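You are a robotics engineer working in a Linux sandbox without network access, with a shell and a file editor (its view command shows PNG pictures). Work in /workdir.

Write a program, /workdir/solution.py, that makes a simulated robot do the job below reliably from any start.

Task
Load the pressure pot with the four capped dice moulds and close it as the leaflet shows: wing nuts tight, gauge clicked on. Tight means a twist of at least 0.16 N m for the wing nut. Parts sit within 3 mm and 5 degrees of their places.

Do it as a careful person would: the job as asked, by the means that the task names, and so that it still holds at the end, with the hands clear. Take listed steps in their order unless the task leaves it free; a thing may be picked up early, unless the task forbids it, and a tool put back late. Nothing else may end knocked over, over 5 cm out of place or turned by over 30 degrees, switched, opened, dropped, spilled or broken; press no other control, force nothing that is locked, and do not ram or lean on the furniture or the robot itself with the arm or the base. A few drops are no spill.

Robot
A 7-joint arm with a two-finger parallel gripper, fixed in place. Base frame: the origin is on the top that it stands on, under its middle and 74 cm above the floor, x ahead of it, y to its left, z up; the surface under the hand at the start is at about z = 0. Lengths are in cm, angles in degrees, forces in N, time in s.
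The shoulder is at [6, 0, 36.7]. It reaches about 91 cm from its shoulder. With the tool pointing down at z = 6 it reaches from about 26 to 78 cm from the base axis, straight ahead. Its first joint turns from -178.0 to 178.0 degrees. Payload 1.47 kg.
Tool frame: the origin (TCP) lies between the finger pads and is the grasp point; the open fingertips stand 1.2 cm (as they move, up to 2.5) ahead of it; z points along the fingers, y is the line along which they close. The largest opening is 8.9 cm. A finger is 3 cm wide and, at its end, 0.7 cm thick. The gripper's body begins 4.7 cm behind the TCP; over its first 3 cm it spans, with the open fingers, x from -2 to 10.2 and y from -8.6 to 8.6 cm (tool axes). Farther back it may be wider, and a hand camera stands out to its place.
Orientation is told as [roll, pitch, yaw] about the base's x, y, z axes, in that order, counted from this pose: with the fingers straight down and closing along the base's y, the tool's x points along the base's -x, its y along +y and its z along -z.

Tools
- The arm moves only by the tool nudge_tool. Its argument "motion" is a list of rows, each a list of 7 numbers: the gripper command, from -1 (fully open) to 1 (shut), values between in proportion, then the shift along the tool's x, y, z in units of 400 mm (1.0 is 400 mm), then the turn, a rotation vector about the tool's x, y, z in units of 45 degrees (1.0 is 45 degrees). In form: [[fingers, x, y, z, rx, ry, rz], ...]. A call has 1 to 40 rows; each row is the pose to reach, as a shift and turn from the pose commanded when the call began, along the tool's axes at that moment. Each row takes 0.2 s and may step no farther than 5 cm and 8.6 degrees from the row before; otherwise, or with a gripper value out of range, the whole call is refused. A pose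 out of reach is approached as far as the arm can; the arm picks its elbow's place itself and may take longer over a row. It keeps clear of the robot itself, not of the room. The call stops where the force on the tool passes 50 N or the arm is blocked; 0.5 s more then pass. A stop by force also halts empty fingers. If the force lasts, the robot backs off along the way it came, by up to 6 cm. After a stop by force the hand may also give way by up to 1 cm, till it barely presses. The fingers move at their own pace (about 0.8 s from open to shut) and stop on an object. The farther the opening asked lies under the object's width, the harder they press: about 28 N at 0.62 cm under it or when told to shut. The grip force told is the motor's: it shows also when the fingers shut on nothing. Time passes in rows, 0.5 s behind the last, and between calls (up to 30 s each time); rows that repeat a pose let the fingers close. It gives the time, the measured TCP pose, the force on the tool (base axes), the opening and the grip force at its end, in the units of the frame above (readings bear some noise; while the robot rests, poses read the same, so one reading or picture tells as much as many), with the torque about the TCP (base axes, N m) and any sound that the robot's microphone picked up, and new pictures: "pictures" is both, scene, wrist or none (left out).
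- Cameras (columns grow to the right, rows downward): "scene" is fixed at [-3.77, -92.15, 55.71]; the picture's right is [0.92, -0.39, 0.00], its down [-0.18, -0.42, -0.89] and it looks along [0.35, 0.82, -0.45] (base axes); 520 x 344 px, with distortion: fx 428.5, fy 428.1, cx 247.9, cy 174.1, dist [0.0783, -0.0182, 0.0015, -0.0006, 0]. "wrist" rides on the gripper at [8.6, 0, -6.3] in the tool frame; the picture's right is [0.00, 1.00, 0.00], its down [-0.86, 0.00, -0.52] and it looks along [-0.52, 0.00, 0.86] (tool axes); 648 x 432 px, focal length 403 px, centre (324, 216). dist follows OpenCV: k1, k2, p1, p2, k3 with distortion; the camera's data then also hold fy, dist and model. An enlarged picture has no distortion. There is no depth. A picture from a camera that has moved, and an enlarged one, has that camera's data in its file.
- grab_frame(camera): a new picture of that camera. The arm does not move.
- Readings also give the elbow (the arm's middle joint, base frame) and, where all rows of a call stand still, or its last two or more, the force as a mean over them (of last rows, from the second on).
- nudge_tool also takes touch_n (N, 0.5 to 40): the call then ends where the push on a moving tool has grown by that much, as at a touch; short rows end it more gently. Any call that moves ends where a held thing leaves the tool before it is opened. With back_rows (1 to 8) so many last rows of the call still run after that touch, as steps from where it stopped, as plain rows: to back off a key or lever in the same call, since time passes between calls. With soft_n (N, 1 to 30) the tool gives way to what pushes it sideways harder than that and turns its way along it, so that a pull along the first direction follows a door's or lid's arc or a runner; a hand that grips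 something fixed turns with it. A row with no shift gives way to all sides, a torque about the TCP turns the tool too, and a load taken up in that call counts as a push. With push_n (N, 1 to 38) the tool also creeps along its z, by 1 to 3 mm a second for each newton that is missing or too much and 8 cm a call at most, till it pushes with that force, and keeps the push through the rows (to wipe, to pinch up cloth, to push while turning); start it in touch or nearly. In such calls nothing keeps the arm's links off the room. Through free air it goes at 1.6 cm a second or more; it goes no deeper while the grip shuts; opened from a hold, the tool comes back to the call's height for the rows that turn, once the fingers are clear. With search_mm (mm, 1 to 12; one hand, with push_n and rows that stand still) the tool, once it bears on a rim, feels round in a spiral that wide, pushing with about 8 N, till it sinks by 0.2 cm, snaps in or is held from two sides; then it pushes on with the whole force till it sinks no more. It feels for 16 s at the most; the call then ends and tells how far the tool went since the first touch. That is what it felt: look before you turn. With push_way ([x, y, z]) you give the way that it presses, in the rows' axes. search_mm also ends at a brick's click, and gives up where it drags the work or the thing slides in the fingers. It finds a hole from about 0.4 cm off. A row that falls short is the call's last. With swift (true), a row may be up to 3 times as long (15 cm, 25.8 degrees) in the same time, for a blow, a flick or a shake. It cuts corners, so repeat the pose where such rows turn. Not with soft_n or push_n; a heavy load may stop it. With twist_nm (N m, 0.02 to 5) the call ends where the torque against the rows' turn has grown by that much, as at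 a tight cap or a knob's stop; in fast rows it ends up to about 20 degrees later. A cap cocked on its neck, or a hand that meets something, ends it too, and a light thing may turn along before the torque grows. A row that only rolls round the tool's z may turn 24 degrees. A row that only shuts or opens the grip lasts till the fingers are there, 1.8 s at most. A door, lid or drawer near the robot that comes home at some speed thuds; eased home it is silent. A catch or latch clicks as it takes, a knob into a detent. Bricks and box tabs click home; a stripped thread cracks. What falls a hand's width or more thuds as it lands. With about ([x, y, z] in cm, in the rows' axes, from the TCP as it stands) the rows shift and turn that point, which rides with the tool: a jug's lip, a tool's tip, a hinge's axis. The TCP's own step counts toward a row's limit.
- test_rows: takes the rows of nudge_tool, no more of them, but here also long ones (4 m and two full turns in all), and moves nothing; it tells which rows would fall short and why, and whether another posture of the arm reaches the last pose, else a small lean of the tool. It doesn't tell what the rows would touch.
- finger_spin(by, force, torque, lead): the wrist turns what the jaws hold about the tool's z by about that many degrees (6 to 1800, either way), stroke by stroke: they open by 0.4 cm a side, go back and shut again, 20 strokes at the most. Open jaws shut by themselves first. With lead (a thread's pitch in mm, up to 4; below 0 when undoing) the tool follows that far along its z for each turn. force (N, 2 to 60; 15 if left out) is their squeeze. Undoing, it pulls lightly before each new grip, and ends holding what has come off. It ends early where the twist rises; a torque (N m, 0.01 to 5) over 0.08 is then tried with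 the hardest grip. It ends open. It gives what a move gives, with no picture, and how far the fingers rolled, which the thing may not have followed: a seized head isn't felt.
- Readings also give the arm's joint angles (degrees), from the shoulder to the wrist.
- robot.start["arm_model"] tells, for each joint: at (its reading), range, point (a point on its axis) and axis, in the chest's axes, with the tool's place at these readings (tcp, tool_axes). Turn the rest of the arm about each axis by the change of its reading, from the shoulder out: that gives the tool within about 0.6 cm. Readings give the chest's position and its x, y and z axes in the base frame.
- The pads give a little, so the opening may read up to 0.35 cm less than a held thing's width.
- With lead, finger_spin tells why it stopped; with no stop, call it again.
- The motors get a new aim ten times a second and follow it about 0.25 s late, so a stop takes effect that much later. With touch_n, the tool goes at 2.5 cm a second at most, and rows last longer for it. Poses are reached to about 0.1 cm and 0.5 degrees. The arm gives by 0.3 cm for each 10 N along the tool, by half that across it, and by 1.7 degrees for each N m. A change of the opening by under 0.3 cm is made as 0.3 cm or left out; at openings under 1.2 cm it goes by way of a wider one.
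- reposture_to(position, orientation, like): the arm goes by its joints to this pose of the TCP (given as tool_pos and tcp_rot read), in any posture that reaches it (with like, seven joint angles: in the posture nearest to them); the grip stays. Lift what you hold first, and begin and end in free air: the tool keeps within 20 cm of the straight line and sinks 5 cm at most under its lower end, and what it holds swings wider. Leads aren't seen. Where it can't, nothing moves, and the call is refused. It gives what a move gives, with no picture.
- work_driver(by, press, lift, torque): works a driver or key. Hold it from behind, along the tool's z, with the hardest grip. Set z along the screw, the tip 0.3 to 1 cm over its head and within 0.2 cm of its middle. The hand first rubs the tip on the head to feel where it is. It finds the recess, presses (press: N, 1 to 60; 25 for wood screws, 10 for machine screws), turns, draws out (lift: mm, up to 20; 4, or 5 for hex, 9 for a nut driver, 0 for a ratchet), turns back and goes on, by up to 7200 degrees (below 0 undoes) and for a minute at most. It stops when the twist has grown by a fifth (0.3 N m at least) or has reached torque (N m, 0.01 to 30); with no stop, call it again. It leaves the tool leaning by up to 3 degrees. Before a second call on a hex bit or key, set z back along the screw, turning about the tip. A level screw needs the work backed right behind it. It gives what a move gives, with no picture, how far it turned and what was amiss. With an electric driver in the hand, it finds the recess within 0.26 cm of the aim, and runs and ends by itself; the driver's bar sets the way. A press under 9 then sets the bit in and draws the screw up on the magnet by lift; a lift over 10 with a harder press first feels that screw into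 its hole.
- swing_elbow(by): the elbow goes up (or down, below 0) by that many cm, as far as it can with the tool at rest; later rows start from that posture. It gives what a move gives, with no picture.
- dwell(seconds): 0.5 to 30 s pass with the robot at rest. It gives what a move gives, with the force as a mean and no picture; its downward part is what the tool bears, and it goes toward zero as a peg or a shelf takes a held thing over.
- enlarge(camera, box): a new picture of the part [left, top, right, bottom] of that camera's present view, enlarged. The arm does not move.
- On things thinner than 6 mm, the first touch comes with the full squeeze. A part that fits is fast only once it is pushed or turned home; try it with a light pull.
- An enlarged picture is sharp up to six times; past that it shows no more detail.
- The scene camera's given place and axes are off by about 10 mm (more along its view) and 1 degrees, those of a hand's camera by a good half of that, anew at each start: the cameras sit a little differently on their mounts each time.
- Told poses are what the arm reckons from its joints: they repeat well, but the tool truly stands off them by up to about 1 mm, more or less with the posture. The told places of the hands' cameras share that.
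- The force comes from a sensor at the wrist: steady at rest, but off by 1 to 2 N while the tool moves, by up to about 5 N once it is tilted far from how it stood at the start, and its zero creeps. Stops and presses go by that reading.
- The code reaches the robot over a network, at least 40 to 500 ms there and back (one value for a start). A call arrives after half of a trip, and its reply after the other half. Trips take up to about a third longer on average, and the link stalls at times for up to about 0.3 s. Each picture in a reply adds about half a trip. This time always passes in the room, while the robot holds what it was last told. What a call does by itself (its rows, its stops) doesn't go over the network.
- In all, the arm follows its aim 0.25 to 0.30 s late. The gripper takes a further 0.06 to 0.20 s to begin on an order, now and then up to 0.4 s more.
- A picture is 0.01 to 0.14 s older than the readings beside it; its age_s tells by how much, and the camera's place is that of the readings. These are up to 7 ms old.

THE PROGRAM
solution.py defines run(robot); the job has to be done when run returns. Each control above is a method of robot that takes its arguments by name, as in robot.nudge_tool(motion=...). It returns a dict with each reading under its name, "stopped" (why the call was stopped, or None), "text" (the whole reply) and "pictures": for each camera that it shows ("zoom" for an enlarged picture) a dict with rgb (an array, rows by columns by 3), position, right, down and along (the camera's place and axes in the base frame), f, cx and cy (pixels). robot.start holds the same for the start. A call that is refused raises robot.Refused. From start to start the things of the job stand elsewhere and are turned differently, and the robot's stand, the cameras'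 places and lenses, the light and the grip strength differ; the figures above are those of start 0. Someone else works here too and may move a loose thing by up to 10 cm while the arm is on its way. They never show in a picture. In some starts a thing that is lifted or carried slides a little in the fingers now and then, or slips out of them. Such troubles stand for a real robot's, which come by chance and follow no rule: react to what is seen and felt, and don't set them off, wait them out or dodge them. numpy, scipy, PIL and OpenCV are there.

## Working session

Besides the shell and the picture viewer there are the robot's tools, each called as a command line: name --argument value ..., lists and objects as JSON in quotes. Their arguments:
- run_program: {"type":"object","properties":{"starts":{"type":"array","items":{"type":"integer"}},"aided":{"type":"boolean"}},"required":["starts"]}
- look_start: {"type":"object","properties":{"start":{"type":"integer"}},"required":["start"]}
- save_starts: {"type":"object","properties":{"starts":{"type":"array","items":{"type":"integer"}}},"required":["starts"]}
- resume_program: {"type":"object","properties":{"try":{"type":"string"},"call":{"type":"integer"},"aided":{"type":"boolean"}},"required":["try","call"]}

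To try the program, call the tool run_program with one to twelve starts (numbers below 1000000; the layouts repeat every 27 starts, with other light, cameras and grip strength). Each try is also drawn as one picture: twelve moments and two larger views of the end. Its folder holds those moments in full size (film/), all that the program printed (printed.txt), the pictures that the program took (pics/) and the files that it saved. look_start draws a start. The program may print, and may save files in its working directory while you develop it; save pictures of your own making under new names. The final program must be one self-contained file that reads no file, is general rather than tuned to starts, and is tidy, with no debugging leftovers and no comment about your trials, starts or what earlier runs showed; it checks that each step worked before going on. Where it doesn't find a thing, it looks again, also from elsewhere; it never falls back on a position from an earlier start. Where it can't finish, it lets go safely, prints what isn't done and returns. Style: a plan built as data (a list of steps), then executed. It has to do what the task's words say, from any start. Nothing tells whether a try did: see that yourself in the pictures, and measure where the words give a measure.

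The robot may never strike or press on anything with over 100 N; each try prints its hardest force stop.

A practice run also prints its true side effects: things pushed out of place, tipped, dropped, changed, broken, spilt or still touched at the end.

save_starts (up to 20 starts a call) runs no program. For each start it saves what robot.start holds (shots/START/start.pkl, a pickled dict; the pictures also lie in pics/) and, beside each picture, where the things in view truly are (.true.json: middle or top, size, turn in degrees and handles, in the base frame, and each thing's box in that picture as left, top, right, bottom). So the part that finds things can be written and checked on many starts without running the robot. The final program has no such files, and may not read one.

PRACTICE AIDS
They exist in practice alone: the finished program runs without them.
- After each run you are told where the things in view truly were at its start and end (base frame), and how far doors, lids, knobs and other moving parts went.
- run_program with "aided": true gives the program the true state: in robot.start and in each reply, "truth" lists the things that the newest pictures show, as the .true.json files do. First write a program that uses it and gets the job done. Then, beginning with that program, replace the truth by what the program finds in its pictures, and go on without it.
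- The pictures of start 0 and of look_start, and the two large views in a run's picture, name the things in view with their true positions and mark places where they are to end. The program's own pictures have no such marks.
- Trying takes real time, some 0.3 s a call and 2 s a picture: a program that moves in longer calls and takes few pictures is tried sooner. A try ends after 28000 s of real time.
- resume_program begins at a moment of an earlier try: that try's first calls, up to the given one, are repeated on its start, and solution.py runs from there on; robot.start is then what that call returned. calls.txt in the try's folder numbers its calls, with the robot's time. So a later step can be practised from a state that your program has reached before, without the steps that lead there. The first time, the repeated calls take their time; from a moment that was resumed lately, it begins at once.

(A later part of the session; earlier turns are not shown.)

```bash
cd /workdir && cat src/f_grasp.py src/g_find.py
```

```text
# ---------------------------------------------------------------- choosing grasps

@dataclass(frozen=True)
class Grip:
    """A way to take a thing: across a width, on an upright band (on its axis or aside), from some of its sides.

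    With a skew, the two pads meet it so far to either side of the band, and the fingertips sweep the ground.
    """
    width: float
    low: float
    high: float
    sides: tuple = tuple(range(0, 360, 15))
    aside: float = 0.0
    skew: float = 0.0


HUB = Grip(2 * HUB_RADIUS, 0.05, HUB_TOP - 0.05, (0, 180))
GRIPS = {
    CARRIER: [Grip(1.8, 4.85, 6.3)],
    MOULD: [Grip(4.0, 0.1, 2.95)],
    CAP: [Grip(4.0, CAP_PLUG, 1.65)],
    COVER: [Grip(2 * BLOCK_HALF, 0.8, BLOCK_TOP - 0.05, (0, 180))],
    NUT: [HUB, Grip(4.0, 1.3, 2.15, (90, 270)), Grip(3.95, 1.5, 2.15, (72, 108, 252, 288), skew=0.55),
          *(Grip(0.38, 1.0, 2.1, (0, 180), aside) for aside in (-1.5, 1.5))],
    GAUGE: [Grip(4.4, 1.95, 3.65)],
}
RELEASE, WING_ROOM, SHOVE = 0.9, 3.4, 8.0


@dataclass(eq=False)
class Hold:
    """The tool's pose on a thing that is turned so that the jaws close along its y axis."""
    grip: Grip
    pose: np.ndarray
    cost: float = 0.0


@dataclass(eq=False)
class Place:
    """A pose for a held thing, turned as in a Hold by its side (None if any side will do).

    The hand comes down to it from the height of its rise, and must be able to turn it by its twist.
    """
    pose: np.ndarray
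    rise: float
    side: float = None
    twist: float = 0.0
    cost: float = 0.0

    def suits(self, side, period):
        return self.side is None or abs(wrap(side - self.side, period)) < 8

    def poses(self, hold):
        """The tool's poses above the place, at it, and turned on by its twist."""
        turned = [self.pose @ turn(Z, -angle) @ hold.pose for angle in np.arange(0, self.twist + 1, 29.8)]
        return [shift(z=self.rise) @ turned[0], shift(z=self.rise / 2) @ turned[0], *turned]


@lru_cache
def holds(shape, grip):
    """All the poses in which the pads cover enough of the grip's band; those that cover more cost less."""
    length, tip = grip.high - grip.low, tip_reach(grip.width)
    band = np.outer(np.linspace(grip.low, grip.high, 40), Z) + grip.aside * X
    bands = [band - grip.skew * X, band + grip.skew * X]
    wider = apply(turn(Z, -grip.sides[0]), shape.skin)
    wider = wider[np.abs(wider[:, 1]) > grip.width / 2 + 0.05] if grip.aside else wider[:0]
    heights = np.arange(max(grip.low + 0.05, grip.high - 2.1), grip.high, max(0.15, length / 12))
    found = []
    for lean in sorted({*range(-180, 180, 10), -15, -5, 5, 15}):
        spots = [(0, 0)] + [(0, 1.0), (-1.1, 0.2), (1.1, 0.2)] * (abs(lean) > 20)
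        spots = [(aside, depth) for aside in (-0.8, 0, 0.8) for depth in (0.62, 0.7)] if grip.skew else spots
        for height, (aside, depth) in itertools.product(heights[::1 + (abs(lean) > 20 and length > 1)], spots):
            pose = shift(grip.aside, 0, height) @ turn(Y, lean) @ DOWN @ shift(aside, 0, depth - tip)
            x, _, z = apply(inverse(pose), bands).T
            covered = length * np.mean((np.abs(x) < 1.4) & (z < tip) & (z > tip - 3.5), 0).min()
            x, _, beyond = apply(inverse(pose), wider).T
            if covered > 0.55 and (z > tip - 3).all() and ((np.abs(x) > 1.7) | (beyond > tip + 0.2)).all():
                cost = 2.5 * (1 / min(covered, 2) - 1 / min(length, 2)) + abs(wrap(lean, 180)) / 60 + 0.2 * abs(aside)
                found.append(Hold(grip, pose, cost))
    return found


def crowding(pose, opening, things):
    """A cost for the hand's nearness to things; endless if it would touch one."""
    shape = hand_at(pose, opening).shape
    near = gaps(apply(pose, shape.skin), things, 0.035 * (tip_reach(opening) - shape.skin[:, 2]), 1.3)
    return np.inf if near.min() < 0.08 else float(np.maximum(0.2 / near - 0.25, 0).sum())


def reach_cost(poses, things):
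    return max(chains(poses, things)[0].min(initial=np.inf) - 1.3, 0) / 2


def cheapest(options):
    """A choice of about the least total cost. Each gives its costs one by one, so that poor ones are dropped early."""
    heap = [(0.0, index, *option) for index, option in enumerate(options)]
    while heap:
        total, index, choice, costs = heapq.heappop(heap)
        cost = next(costs, None)
        if cost is None:
            return choice
        if cost < np.inf:
            heapq.heappush(heap, (total + cost - 0.15, index, choice, costs))
    return None


@dataclass(eq=False)
class Grasp:
    """A hold from a side of a thing, with the jaws' opening on the way in and the way back out."""
    hold: Hold
    side: float
    opening: float = 0.0
    way: np.ndarray = None

    def poses(self, thing):
        """The tool's poses above the thing and on it."""
        at = thing.pose @ turn(Z, self.side) @ self.hold.pose
        return [shift(*self.way) @ at, shift(*self.way / 2) @ at, at]


class GraspPlanner:
    """Weighs the ways to take one thing and to put it somewhere, among the others."""

    def __init__(self, thing, others, rise):
        self.thing, self.others, self.rise = thing, others, rise
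        self.solid = others + [COLUMN]
        for name in ("_shut_cost", "_way_in", "_pick_reach", "_put_room", "_put_reach"):
            setattr(self, name, lru_cache(None)(getattr(self, name)))

    def _tool(self, hold, side):
        return self.thing.pose @ turn(Z, side) @ hold.pose

    def _shut_cost(self, hold, side):
        at = self._tool(hold, side)
        return crowding(at, hold.grip.width, self.solid) + angle_between(-at[:3, 2], Z) / 90 + 2 * abs(at[2, 1])

    def _way_in(self, hold, side):
        at, options = self._tool(hold, side), []
        for way, spare in itertools.product((Z, unit(0.15 * Z - at[:3, 2])), (2.0, 0.9)):
            grasp = Grasp(hold, side, hold.grip.width + spare, way * self.rise)
            cost = max(crowding(pose, grasp.opening, self.solid + [self.thing]) for pose in grasp.poses(self.thing))
            if clearance(self.thing.skin + grasp.way, self.others) > 0.3:
                options.append((cost / 2, grasp))
            if cost < 0.1 + self._shut_cost(hold, side):
                break
        return min(options, key=lambda option: option[0], default=(np.inf, None))

    def _pick_reach(self, hold, side):
        return reach_cost(self._way_in(hold, side)[1].poses(self.thing)[::2], self.others)

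    def _put_room(self, hold, place):
        poses = place.poses(hold)[2:]
        cost = 0.0
        for pose, spare in itertools.product(poses, (WING_ROOM if place.twist else RELEASE, 0)):
            cost = max(cost, crowding(pose, hold.grip.width + spare, self.solid))
            if cost == np.inf:
                return cost
        eye = apply(shift(z=1.5) @ poses[0], CAMERA)
        seat = apply(place.pose, self.thing.shape.skin * (1, 1, 0) + (0, 0, 1))
        return cost + 2 * np.any([other.hides(seat, eye) for other in self.others if other.shape is POT], 0).mean()

    def _put_reach(self, hold, place):
        return reach_cost(place.poses(hold), self.others)

    def _costs(self, hold, side, place):
        yield hold.cost + place.cost
        yield self._shut_cost(hold, side)
        yield self._put_room(hold, place)
        yield self._way_in(hold, side)[0]
        yield self._put_reach(hold, place)
        yield self._pick_reach(hold, side)

    def grasp(self, places, grips, lean=180, shunned=()):
        """The best grasp from which the thing can go to one of the places, and that place; or None."""
        options = []
        for hold in (hold for grip in grips for hold in holds(self.thing.shape, grip) if angle_between(-hold.pose[:3, 2], Z) < lean):
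            reachable = [place for place in places if (place.pose @ hold.pose)[2, 2] < -0.3]
            for side in hold.grip.sides:
                at = self._tool(hold, side)
                if at[2, 2] < -0.3 and all(np.abs(at - pose)[:3, :3].max() > 0.25 or apart(at, pose) > 1 for pose in shunned):
                    options += [((hold, side, place), self._costs(hold, side, place))
                                for place in reachable if place.suits(side, self.thing.shape.period or 15)]
        choice = cheapest(options)
        return choice and (self._way_in(*choice[:2])[1], choice[2])

    def place(self, hold, places):
        """The best of the places for a thing that is already held, or None."""
        def costs(place):
            yield place.cost + self._put_room(hold, place)
            yield self._put_reach(hold, place)
        return cheapest([(place, costs(place)) for place in places])

    def _shove_costs(self, way, poses):
        thing = self.thing
        yield max(12 - min(other.gap(thing.middle + way + 7 * Z) for other in self.others if other.bounds[1][2] > 2), 0)
        yield 0 if all(clearance(thing.skin + share * way + 0.3 * Z, self.others) > -0.15 for share in (0.3, 0.6, 1)) else np.inf
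        yield angle_between(-poses[0][:3, 2], Z) / 45
        for pose, things in zip(poses, [self.solid + [thing]] * 3 + [self.solid] * 3):
            yield crowding(pose, 0, things) / 3
        yield reach_cost(poses, self.others)

    def shove(self, frame):
        """The shut hand's poses that push the thing toward open room, along a direction of a frame; or None."""
        thing, skin, options = self.thing, hand_shape(0.0).skin, []
        levels = thing.skin[:, 2].min() + 0.35, thing.middle[2] - 0.2
        for spin, lean in itertools.product(range(0, 360, 30), range(-60, 61, 15)):
            attitude = placed(frame, 0) @ turn(Z, spin) @ turn(Y, lean) @ DOWN
            points = apply(attitude, skin)
            tip = np.r_[points[points[:, 2] < points[:, 2].min() + 0.8, :2].mean(0), points[:, 2].min()]
            for heading, up, level in itertools.product(range(0, 360, 30), (Z, -attitude[:3, 2]), levels):
                way = (frame @ turn(Z, heading))[:3, 0]
                behind = thing.middle - way * (((thing.middle - thing.skin) @ way).max() + 2)
                start = placed(attitude, np.r_[behind[:2], level] - tip)
                offsets = self.rise * up, self.rise / 2 * up, 0 * up, SHOVE / 2 * way, SHOVE * way, SHOVE * way + self.rise * up
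                poses = [shift(*offset) @ start for offset in offsets]
                options.append((poses, self._shove_costs((SHOVE - 1) * way, poses)))
        return cheapest(options)


# ---------------------------------------------------------------- finding things in views from above

PITCH = 0.2
GRID = np.stack(np.meshgrid(np.arange(-40, 84, PITCH), np.arange(-88, 88, PITCH)), -1)
COARSE = GRID[2::4, 2::4]
HUES = {"grey": (0.02, -0.05), "board": (-0.3, 0.18), MOULD: (0.36, 0.1), CAP: (0.25, 0.45),
        "cloth": (-0.85, 0.0), "wood": (0.3, -0.35), "red": (0.95, 0.0)}
RIMS = {POT: (7.85, POT_GASKET), COVER: (10.3, COVER_TOP), CARRIER: (7.15, CARRIER_FLOOR), GAUGE: (2.0, 3.8)}
BOARD_TOP = 1.0


def blurred(chart, cm):
    return cv2.GaussianBlur(chart.astype(np.float32), (0, 0), cm / PITCH)


def gap_chart(thing, z):
    return cv2.resize(np.float32(thing.gap(np.dstack([COARSE, np.full(COARSE.shape[:2], z)]))), GRID.shape[1::-1])


def log_colours(view, blur):
    return np.log(cv2.GaussianBlur(view.rgb.astype(np.float32), (0, 0), blur) + 8)


def flatten(view, image, z, blockers):
    """An image in the view's pixels laid on the grid at a height, and where the view sees the grid."""
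    lens = np.array([(view.focal, 0, view.centre[0]), (0, view.focal, view.centre[1]), (0, 0, 1)])
    mapping = lens @ (inverse(view.camera) @ shift(*GRID[0, 0], z))[:3, [0, 1, 3]] * (PITCH, PITCH, 1)
    chart = cv2.warpPerspective(image, mapping, GRID.shape[1::-1], flags=cv2.INTER_LINEAR | cv2.WARP_INVERSE_MAP,
                                borderMode=cv2.BORDER_REPLICATE)
    points = np.dstack([COARSE, np.full(COARSE.shape[:2], z)])
    seen = view.within(view.project(points))
    for thing in [view.hand, *blockers]:
        if seen.any():
            seen[seen] = ~thing.hides(points[seen], view.eye)
    seen = cv2.erode(seen.astype(np.uint8), np.ones((3, 3), np.uint8))
    return chart, cv2.resize(seen, GRID.shape[1::-1], interpolation=cv2.INTER_NEAREST) > 0


def hue_chart(views, hue, z, blockers):
    """For each cell of the grid, the share of the views that show this hue there; steep ones count most."""
    hits, looks = 0, 1e-3
    for view in views:
        red, green, blue = cv2.split(log_colours(view, 2.0))
        misses = {name: cv2.magnitude(red - green - value[0], blue - green - value[1]) for name, value in HUES.items()}
        shown, seen = flatten(view, np.float32(misses[hue] <= np.min([*misses.values()], 0)), z, blockers)
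        weight = 1 / (1 + (np.linalg.norm(COARSE - view.eye[:2], axis=2) / (0.5 * view.eye[2])) ** 4)
        weight = seen * cv2.resize(np.float32(weight), GRID.shape[1::-1])
        hits, looks = hits + weight * shown, looks + weight
    return hits / looks


def edge_chart(view, z, blockers):
    """The view's edges on the grid as complex numbers: their clearness and twice their direction."""
    colours, seen = flatten(view, log_colours(view, 0.7), z, blockers)
    slopes = cv2.Sobel(colours, cv2.CV_32F, 1, 0)[seen] + 1j * cv2.Sobel(colours, cv2.CV_32F, 0, 1)[seen]
    squares, edges = np.einsum("ij,ij->i", slopes, slopes), np.zeros(seen.shape, np.complex64)
    edges[seen] = squares / (np.abs(squares) + 0.4 + 12 * np.median(np.r_[np.abs(squares), 0]))
    return edges, seen


def peaks(chart, least, spacing, count):
    """So many highest points of a chart, some way apart, and a few runners-up: their places and heights."""
    chart, found = chart.copy(), []
    while len(found) < count + 2 and chart.max() > (least if len(found) < count else 0.85 * found[count - 1][1]):
        place = GRID[np.unravel_index(chart.argmax(), chart.shape)]
        found.append((place, float(chart.max())))
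        chart[np.hypot(GRID[..., 0] - place[0], GRID[..., 1] - place[1]) < spacing] = 0
    return found


def patches(chart, least_area):
    """The outlines of the large patches of a chart, the largest first."""
    outlines = cv2.findContours((blurred(chart, 0.4) > 0.5).astype(np.uint8), cv2.RETR_EXTERNAL, cv2.CHAIN_APPROX_NONE)[0]
    outlines = sorted((line for line in outlines if cv2.contourArea(line) * PITCH ** 2 > least_area), key=cv2.contourArea)
    return [GRID[line[:, 0, 1], line[:, 0, 0]].astype(np.float32) for line in outlines[::-1]]


def find_board(views):
    """The board, with its x axis across it and away from the robot, or None."""
    pieces = patches(hue_chart(views, "board", BOARD_TOP, [STAND]), 600)
    if not pieces:
        return None
    middle, sizes, angle = cv2.minAreaRect(np.vstack(pieces))
    pose = shift(*middle) @ turn(Z, angle + 90 * (sizes[0] > sizes[1]))
    pose = pose @ turn(Z, 180 * (pose[:2, 0] @ middle < 0))
    half_depth, half_length = sorted(np.divide(sizes, 2) + 0.1)
    return Thing(Shape("board", [box((-half_depth, half_depth), (-half_length, half_length), (0, BOARD_TOP))]), pose)


def find_room(views, board):
    """What stands round the board: the leaflet that leans behind it, the wall beyond and any heap of cloth."""
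    back = board.pose @ shift(board.shape.skin[:, 0].max())
    leaflet = Hull([(x, y, z) for y in (-25.5, 25.5) for x, z in ((1.2, 0), (11.5, 28), (25, 28), (25, 0))])
    room = [Thing(Shape("leaflet", [leaflet]), back), Thing(Shape("wall", [box((21, 60), (-150, 150), (0, 150))]), back)]
    cloth, shaded = (hue_chart(views, hue, 2.0, [STAND, *room]) for hue in ("cloth", "board"))
    for line in patches(cloth + shaded * (gap_chart(board, 0.5) > 3), 30):
        corners = cv2.approxPolyDP(cv2.convexHull(line), 0.5, True)[:, 0]
        middle = corners.mean(0)
        heap = Hull([(*(corner - middle) * share, z) for corner in corners for share, z in ((1, 0), (1, 4), (0.65, 14))])
        room.append(Thing(Shape("cloth", [heap]), shift(*middle), doubt=0.5))
    return room


def find_round(shape, views, blockers, area, level=BOARD_TOP):
    """The best fit of a thing that stands upright on a level and shows a round rim, or None."""
    radius, height = RIMS[shape]
    steps = np.arange(-int(radius / PITCH) - 4, int(radius / PITCH) + 5) * PITCH
    offsets = steps + 1j * steps[:, None]
    band = np.exp(-((np.abs(offsets) - radius) / 0.35) ** 2)
    kernel = band * np.exp(2j * np.angle(offsets)) / band.sum()
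    charts = (edge_chart(view, level + height, blockers)[0] for view in views)
    votes = [sum(cv2.filter2D(part(chart), -1, part(kernel)) for part in (np.real, np.imag)) for chart in charts]
    best = None
    for place, _ in peaks(np.max(votes, 0) * area, 0.06, 3, 2):
        cell = np.round((place - GRID[0, 0]) / PITCH).astype(int)
        view = views[np.argmax([vote[cell[1], cell[0]] for vote in votes])]
        thing = locate(shape, [view], np.r_[place, level + shape.height / 2], attitudes(shape, (0,)),
                       blockers, 0.8, STANDING)
        best = thing if not best or thing.score > best.score else best
    return best and replace(best, doubt=0.3)


def read_dial(gauge, views):
    """The gauge's pose, turned about its axis till its resting needle lies along the darkest line of the dial."""
    lines = [[(along, aside, GAUGE.height) for along in np.linspace(-0.3, 1.7, 21)] for aside in np.linspace(-0.12, 0.12, 7)]
    points = apply(gauge.pose, np.einsum("aij,bkj->abki", turns(Z, NEEDLE + np.arange(360)), lines).reshape(360, -1, 3))
    shades = [cv2.remap(view.rgb, view.project(points).astype(np.float32), None, cv2.INTER_LINEAR) for view in views]
    return gauge.pose @ turn(Z, sum(shade.reshape(360, len(lines), -1).mean(2).min(1) for shade in shades).argmin())


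def find_rough(shape, views, blockers, area, count, level=BOARD_TOP):
    """The likeliest places of things on a level: by their colour, or where edges of all directions lie together."""
    if shape in HUES:
        chart = blurred(hue_chart(views, shape, level + shape.height / 2, blockers), 1.3)
        found = peaks(chart * area, 0.2, 3.6, count)
    else:
        total, looks = 0, 0
        for view in views:
            edges, seen = edge_chart(view, level + 0.5, blockers)
            total = total + seen * (blurred(np.abs(edges), 0.9) - np.hypot(blurred(edges.real, 0.9), blurred(edges.imag, 0.9)))
            looks = looks + seen
        found = peaks(total / np.maximum(looks, 1) * area, 0.06, 3.2, count)
    return [Thing(shape, shift(*place, level), 0.6, score) for place, score in found]
```

```bash
cd /workdir && cat src/h_bench.py src/DEBUG.py x3.py
```

```text
# ---------------------------------------------------------------- knowing where things are

GOOD_FIT = 0.42
HEADROOM = Thing(Shape("headroom", [box((-150, 150), (-150, 150), (0, 27))]), np.eye(4))
NUDGED = (0.3, 0.3, 0.005, 0.01, 0.01, 1.5)
SHIFTED = (0.3, 0.3, 0.002, 0.01, 0.01, 0.02)


def aligned(pose, like, period):
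    """The pose turned about its axis by whole periods, to lie most like another."""
    angle = bearing(pose[:3, :3].T @ like[:3, 0])
    return pose @ turn(Z, angle - (wrap(angle, period) if period else 0))


def rested(thing, level):
    """The thing turned onto the nearest of its resting sides and laid on a level."""
    middle = shift(*thing.middle)
    pose = middle @ righting(thing.underside, -Z) @ inverse(middle) @ thing.pose
    return Thing(thing.shape, shift(z=level - apply(pose, thing.shape.skin)[:, 2].min()) @ pose)


class Bench:
    """What is known of the things on the table, and the looking that keeps it true."""

    def __init__(self, arm, needed):
        self.arm = arm
        self.needed = needed
        self.board = None
        self.room = [TABLE, STAND]
        self.seated = {}
        self.loose = []
        self.false = []
        self.surveys = 0

    @property
    def pot(self):
        return self.seated["pot"]

    @property
    def anchor(self):
        """The part of the pot that shows best where it stands."""
        return self.seated.get("cover", self.pot)

    def things(self, *but):
        return [thing for thing in self.room + [*self.seated.values()] + self.loose if thing not in but]

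    def carry_along(self, thing, pose):
        """Moves all seated parts with one of them."""
        change = pose @ inverse(thing.pose)
        for part in self.seated.values():
            part.pose = change @ part.pose

    def look(self, points, distance, earlier=(), leans=(8, 25, 40, 55), margin=1.5, through=()):
        """A view of some points from a free spot, well aside of the earlier views; None if there is no such spot."""
        arm, things, middle = self.arm, self.things(), (points.min(0) + points.max(0)) / 2
        blockers = [thing for thing in things + [COLUMN] if thing not in through and thing is not TABLE]

        def costs(pose, lean):
            eye = (pose @ arm.camera)[:3, 3]
            spread = min([40] + [angle_between(eye - middle, view.eye - middle) for view in earlier])
            yield (40 - spread) / 10 + lean / 80
            yield 6 * np.any([thing.hides(points, eye) for thing in blockers], axis=0).mean()
            yield 0 if clearance(apply(pose, arm.body()), things + [COLUMN]) > 2.5 else np.inf
            strains, ways = chains([pose], things)
            yield (strains / 3 + np.abs(ways[:, 0] - arm.joints).max(1, initial=0) / 120).min(initial=np.inf)

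        aims = {(heading, lean): arm.aim(middle, distance, heading, lean) for heading in range(0, 360, 30) for lean in leans}
        for _ in range(4):
            key = cheapest([(key, costs(pose, key[1])) for key, pose in aims.items()])
            if key is None:
                break
            if arm.go([aims.pop(key)], things):
                return arm.close_up(points, margin)
        return None

    def looks(self, thing, count, distance=None, views=(), **options):
        """So many views of a thing from different sides."""
        views, points = list(views), thing.skin[thing.shape.skin[:, 2] > 0.4 * thing.shape.height]
        distance = distance or 18 + thing.shape.radius
        through = [other for other in self.things() if other is thing or other.doubt and apart(other.pose, thing.pose) < 3]
        for _ in range(count):
            views += filter(None, [self.look(points, distance, views, through=through, **options)])
        return views

    def _sweep(self):
        """Views from high up, all round the robot."""
        views = []
        for azimuth in np.arange(-120, 81, 40) + (0, 20, 10, -10)[self.surveys % 4]:
            pose = self.arm.aim(apply(shift(SHOULDER[0]) @ turn(Z, azimuth), 37 * X), 58, azimuth + 180, 8)
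            if self.arm.go([pose], self.things() + [HEADROOM] * (not self.board)):
                views.append(self.arm.view())
        return views

    def _chart_room(self, views):
        self.board = find_board(views) or self.board
        if not self.board:
            raise Trouble("the board is not in sight")
        self.room = [TABLE, STAND, self.board, *find_room(views, self.board)]
        return gap_chart(self.board, 0.5) < 20

    def _fit_pot(self, views, mount=False):
        """Notes where the views show the pot, if they show it clearly; says whether they do."""
        anchor, blockers = replace(self.anchor), self.things(self.anchor)
        refine(anchor, views, blockers, STANDING, (2, 0.6, 0.3, 0.3, *FINE), mount)
        turned = [refine(replace(anchor, pose=anchor.pose @ turn(Z, angle)), views[-4:], blockers, SHIFTED, [0.2])
                  for angle in range(-44, 45, 2)]
        anchor = refine(max(turned, key=lambda fit: fit.score), views, blockers, STANDING, mount=mount)
        log("pot", anchor.pose[:3, 3], bearing(anchor.pose[:3, 0]), anchor.score, "moved", (anchor.pose - self.anchor.pose)[:2, 3], bearing((inverse(self.anchor.pose) @ anchor.pose)[:3, 0]), "mount", self.arm.mount[:3, 3], turn_vector(self.arm.mount), *truth(anchor))  # DEV
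        if anchor.score > GOOD_FIT:
            self.carry_along(self.anchor, anchor.pose)
        return anchor.score > GOOD_FIT

    def _find_pot(self, views, area):
        """Finds the pot, and at first from close views of it how the camera truly sits on the hand."""
        first = not self.seated
        like = self.board.pose @ turn(Z, -90) if first else self.anchor.pose
        shape, level = (POT, BOARD_TOP) if first else (self.anchor.shape, like[2, 3])
        found = find_round(shape, views, self.room, area, level)
        if not found:
            raise Trouble("the pot is not in sight")
        self.seated.setdefault("pot", replace(found, doubt=0.0))
        self.carry_along(self.anchor, aligned(found.pose, like, POT.period))
        close = self.looks(self.anchor, 4, 27, leans=(15, 35, 50), margin=50)
        clear = self._fit_pot(views + close, first)
        if clear and first:
            for x, y in STUDS[::2]:
                rim = apply(self.pot.pose, [(0.8 * x, 0.8 * y, STUD_TOP), (x, y, POT_GASKET)])
                close += filter(None, [self.look(rim, 17, close[4:], (25, 40), 50, [self.pot])])
            clear = self._fit_pot(views + close, first)
        self.carry_along(self.anchor, aligned(self.anchor.pose, like, POT.period))
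        if not clear:
            if first:
                self.seated.clear()
            raise Trouble("the pot is not clearly seen")
        return close

    def follow_pot(self):
        """Notes whether the pot has shifted or turned; the table is searched anew if it is not about there."""
        if not self.seated or not self._fit_pot(self.looks(self.anchor, 2, 27, leans=(8, 25), margin=50)):
            self.survey()

    def pot_stands(self, view, *blockers):
        """Whether a view shows the pot where it is known to be."""
        seen = refine(replace(self.anchor), [view], self.things(self.anchor, TABLE) + list(blockers), SHIFTED)
        log("anchor", seen.pose[:3, 3] - self.anchor.pose[:3, 3], seen.score, *truth(seen))  # DEV
        return seen.score > 0.3 and apart(seen.pose, self.anchor.pose) < 0.45

    def survey(self):
        """Looks the whole table over and notes anew where all things are."""
        self.surveys += 1
        views = self._sweep()
        self.room = [replace(thing, doubt=thing.doubt + 1) for thing in self.room] if self.board else self.room
        close = self._find_pot(views, self._chart_room(views))
        for end in (-1, 1):
            spot = apply(self.board.pose, [(-4, end * 44, BOARD_TOP)])
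            views += filter(None, [self.look(spot, 48, leans=(8, 25), margin=100)])
        area = self._chart_room(views + close)
        self.loose = []
        for shape in (COVER, CARRIER, MOULD, CAP, GAUGE, NUT):
            missing = self.needed[shape] - sum(part.shape is shape for part in self.seated.values())
            if missing:
                self.loose += self._search(shape, missing, views + close, area)
        log("survey", [(t.shape.name[:3], *t.pose[:2, 3].round(0).astype(int).tolist(), round(float(t.score), 2)) for t in self.loose])  # DEV

    def _unclaimed(self, shape, area, things, z):
        """The part of an area that no known thing takes up and where this shape was not sought in vain."""
        area = area & np.all([gap_chart(thing, z) > 0.8 for thing in things], 0)
        return area & np.all([np.linalg.norm(GRID - place, axis=2) > 1.5 for other, place in self.false if other is shape], 0)

    def _search(self, shape, count, views, area):
        """The likeliest places of so many things of a shape on the table."""
        blockers = self.things(TABLE, self.board)
        area = self._unclaimed(shape, area & (np.linalg.norm(GRID - self.pot.pose[:2, 3], axis=2) > 8), blockers, 2.0)
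        found = find_round(shape, views, blockers, area) if shape in RIMS else None
        if found and found.score > GOOD_FIT:
            return [found]
        return [] if shape in (COVER, CARRIER) else find_rough(shape, views, blockers, area, count)

    def _search_pot(self, shape):
        """The likeliest places of a thing that has fallen into the pot or onto its cover."""
        views = self.looks(self.anchor, 3, 27, leans=(8, 15), margin=50)
        level = self.pot.pose[2, 3] + (COVER_LEVEL if "cover" in self.seated else POT_FLOOR + MOULD.height / 2)
        others = [part for part in self.seated.values() if part.shape is shape or "cover" in self.seated]
        area = self._unclaimed(shape, np.linalg.norm(GRID - self.pot.pose[:2, 3], axis=2) < 10, others, level + 1.2)
        return find_rough(shape, views, [], area, 2, level)

    def fit(self, thing, views, span):
        """The thing's pose as the views show it: resting on the board or the table, or any other way."""
        shape, blockers, fits = thing.shape, self.things(thing, TABLE), []
        blockers = [other for other in blockers if not other.doubt or apart(other.pose, thing.pose) > 3]
        for tilts, tries in (((0,), 3), ((25, 50, 90, 120, 180), 12)):
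            free = locate(shape, views, thing.middle, [thing.pose, *attitudes(shape, tilts)], blockers, span, tries=tries)
            depths = np.array([BOARD_TOP, 0.0]) - free.skin[:, 2].min()
            free.pose = shift(z=depths[depths < 0.3].max(initial=0)) @ free.pose
            fits.append((free.score, free))
            for rest in (rested(free, level) for level in (BOARD_TOP, 0.0)):
                if abs(rest.middle[2] - free.middle[2]) < 0.7:
                    near = np.linalg.norm(rest.skin - free.skin, axis=1).max() < 0.25
                    spins = [spin @ rest.pose for spin in attitudes(shape, (0,))]
                    rest = locate(shape, views, rest.middle, spins, blockers, span / 2, STANDING)
                    fits.append((rest.score + (0.2 if near else 0.07), rest))
            if max(fit.score for _, fit in fits) > 0.66 or shape in (COVER, CARRIER):
                break
        log("  fits", [(round(float(m), 2), round(float(f.score), 2), round(tilt_of(f.pose))) for m, f in fits])  # DEV
        return max(fits, key=lambda fit: fit[0] - 0.3 * (clearance(fit[1].skin, [TABLE, self.board]) < -0.5))[1]

    def inspect(self, thing):
        """Looks closely at a loose thing and notes its pose; gives the views, or None if it is not there."""
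        views = self.looks(thing, 2, margin=2.0)
        fit = self.fit(thing, views, 2.0) if views else thing
        log("inspect", thing.shape.name, len(views), fit.middle, "tilt", tilt_of(fit.pose), "score", fit.score, *truth(fit))  # DEV
        known = any(part.shape is thing.shape and np.linalg.norm(part.middle - fit.middle) < 1.5 for part in self.seated.values())
        if not views or known or fit.score < GOOD_FIT:
            self.loose.remove(thing)
            self.false.append((thing.shape, thing.middle[:2]))
            return None
        thing.pose, thing.doubt, thing.score = fit.pose, 0.0, fit.score
        if thing.shape is GAUGE and tilt_of(thing.pose) < 20:
            thing.pose = read_dial(thing, views)
        self.loose = [other for other in self.loose if other is thing or apart(other.pose, thing.pose) > 2.5]
        return views

    def find(self, shape):
        """A loose thing of this shape, seen closely, and the views of it. The table is searched anew if need be."""
        self.arm.fingers(FULL_OPEN)
        for search in range(4):
            if search == 2 and shape not in (COVER, CARRIER):
                self.loose += self._search_pot(shape)
            elif search:
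                self.survey()
            for thing in [thing for thing in self.loose if thing.shape is shape]:
                views = thing in self.loose and self.inspect(thing)
                if views:
                    return thing, views
        self.false = []
        raise Trouble(f"no {shape.name} is in sight")

    def note_fall(self, thing):
        """Notes that a thing has fallen, onto whatever lies under it."""
        below = thing.middle - np.outer(np.arange(0, thing.middle[2] + 0.2, 0.1), Z)
        gaps = np.min([other.gap(below) for other in self.things()], 0)
        self.loose.insert(0, Thing(thing.shape, placed(upright(thing.pose), below[np.argmax(gaps < 0.05)]), 1.0))

    def free_spot(self, thing):
        """A place on the board with room all round it and in easy reach."""
        shape, near = thing.shape, thing.middle
        half = self.board.shape.skin.max(0) - min(shape.radius + 1.5, 7)
        spots = apply(self.board.pose, [(x, y, BOARD_TOP) for x in np.arange(-half[0], half[0], 1.5)
                                        for y in np.arange(-half[1], half[1], 1.5)])
        room = np.min([other.gap(spots + height * Z) for other in self.things(TABLE, self.board, thing) for height in (1, 7)], 0)
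        reach = np.linalg.norm(spots[:, :2] - SHOULDER[:2], axis=1)
        cost = (np.maximum(shape.radius + 8 - room, 0) + np.maximum(np.abs(reach - 42) - 9, 0) / 2
                + np.linalg.norm(spots - near, axis=1) / 30)
        return shift(*spots[cost.argmin()])


import pickle, time
_T0 = time.time()
_TRUTH = []
_CALLS = [0]
_ALL = {}
_NAMES = {'mould carrier': CARRIER, 'dice mould': MOULD, 'mould cap': CAP, 'pot cover': COVER, 'wing nut': NUT, 'pressure gauge': GAUGE, 'pressure pot': POT}
_LOG = open('log.txt', 'w') if __name__ != 'lib' else None
def _fmt(x):
    if isinstance(x, np.ndarray): return '[' + ' '.join(f'{v:.2f}' for v in x.ravel()) + ']'
    if isinstance(x, float): return f'{x:.2f}'
    return str(x)
def log(*a):
    print(f"#{_CALLS[0]} {time.time()-_T0:.0f}s", *map(_fmt, a), file=_LOG, flush=True)
def truth(thing):
    c = [t for t in _TRUTH if _NAMES.get(t['name']) is thing.shape]
    if not c: return ()
    t = min(c, key=lambda t: np.linalg.norm(thing.middle - t['centre']))
    return ('| err', thing.middle - t['centre'], 'tilt', t['tilt'], 'yawerr', float(wrap(bearing(thing.pose[:3, 0]) - t['yaw'], thing.shape.period or 1e-9)))
class Spy:
    def __init__(self, robot): self._r = robot; self.start = robot.start; self.Refused = robot.Refused
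    def __getattr__(self, name):
        def call(**k):
            _CALLS[0] += 1
            try: r = getattr(self._r, name)(**k)
            except self.Refused as e:
                log('REFUSED', name, str(e)[:200]); raise
            if name in ('grab_frame', 'enlarge') and 'truth' in r: _TRUTH[:] = r['truth']; _ALL.update({(t['name'], *np.round(t['centre'])): t for t in r['truth']})
            if r.get('stopped') and 'as much as was asked' not in r['stopped']: log('STOPPED', name, r['stopped'])
            if r.get('would fall short'): log('SHORT', str(r['would fall short'])[:300])
            for line in r.get('text', '').split('\n'):
                if 'sound' in line.lower() or 'heard' in line.lower(): log('SOUND', line[:200])
            return r
        return call
_FIXED = dict(POT=POT, CARRIER=CARRIER, MOULD=MOULD, CAP=CAP, COVER=COVER, NUT=NUT, GAUGE=GAUGE, TABLE=TABLE, STAND=STAND)
def _enc(o):
    for k, v in _FIXED.items():
        if o is v: return ('@', k)
    if isinstance(o, (Thing, Shape, Tube, Hull, Wall)): return ('#', type(o).__name__, {k: _enc(v) for k, v in o.__dict__.items()})
    if isinstance(o, dict): return {k: _enc(v) for k, v in o.items()}
    if isinstance(o, list): return [_enc(v) for v in o]
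    if isinstance(o, tuple): return tuple(_enc(v) for v in o)
    return o
def _dec(o):
    if isinstance(o, tuple) and o and isinstance(o[0], str) and o[0] == '@': return _FIXED[o[1]]
    if isinstance(o, tuple) and o and isinstance(o[0], str) and o[0] == '#':
        x = object.__new__(globals()[o[1]]); x.__dict__.update(_dec(o[2])); return x
    if isinstance(o, dict): return {k: _dec(v) for k, v in o.items()}
    if isinstance(o, list): return [_dec(v) for v in o]
    if isinstance(o, tuple): return tuple(_dec(v) for v in o)
    return o
def dump(job, name):
    log('STATE', name, 'clock', job.arm.reply['clock'])
    pickle.dump(_enc(dict(mount=job.arm.mount, asked=job.arm.asked, held=job.arm.held, clock=job.arm.reply['clock'], bench={k: v for k, v in job.bench.__dict__.items() if k not in ('arm', 'needed')})), open(f'state_{name}.pkl', 'wb'))
def restore(job, path):
    s = _dec(pickle.load(open(path, 'rb'))); job.arm.mount[:] = s['mount']; job.arm.asked = s['asked']; job.arm.held = s['held']; job.bench.__dict__.update(s['bench'])

_run, _do = run, Job.do
def _logged(job, step):
    log('=====', step.name)
    ok = _do(job, step)
    dump(job, step.name.replace(' ', ''))
    return ok
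Job.do = _logged
def run(robot):
    _run(Spy(robot))
    import resource; log('END cpu', time.process_time(), 'MB', resource.getrusage(resource.RUSAGE_SELF).ru_maxrss // 1024)
```

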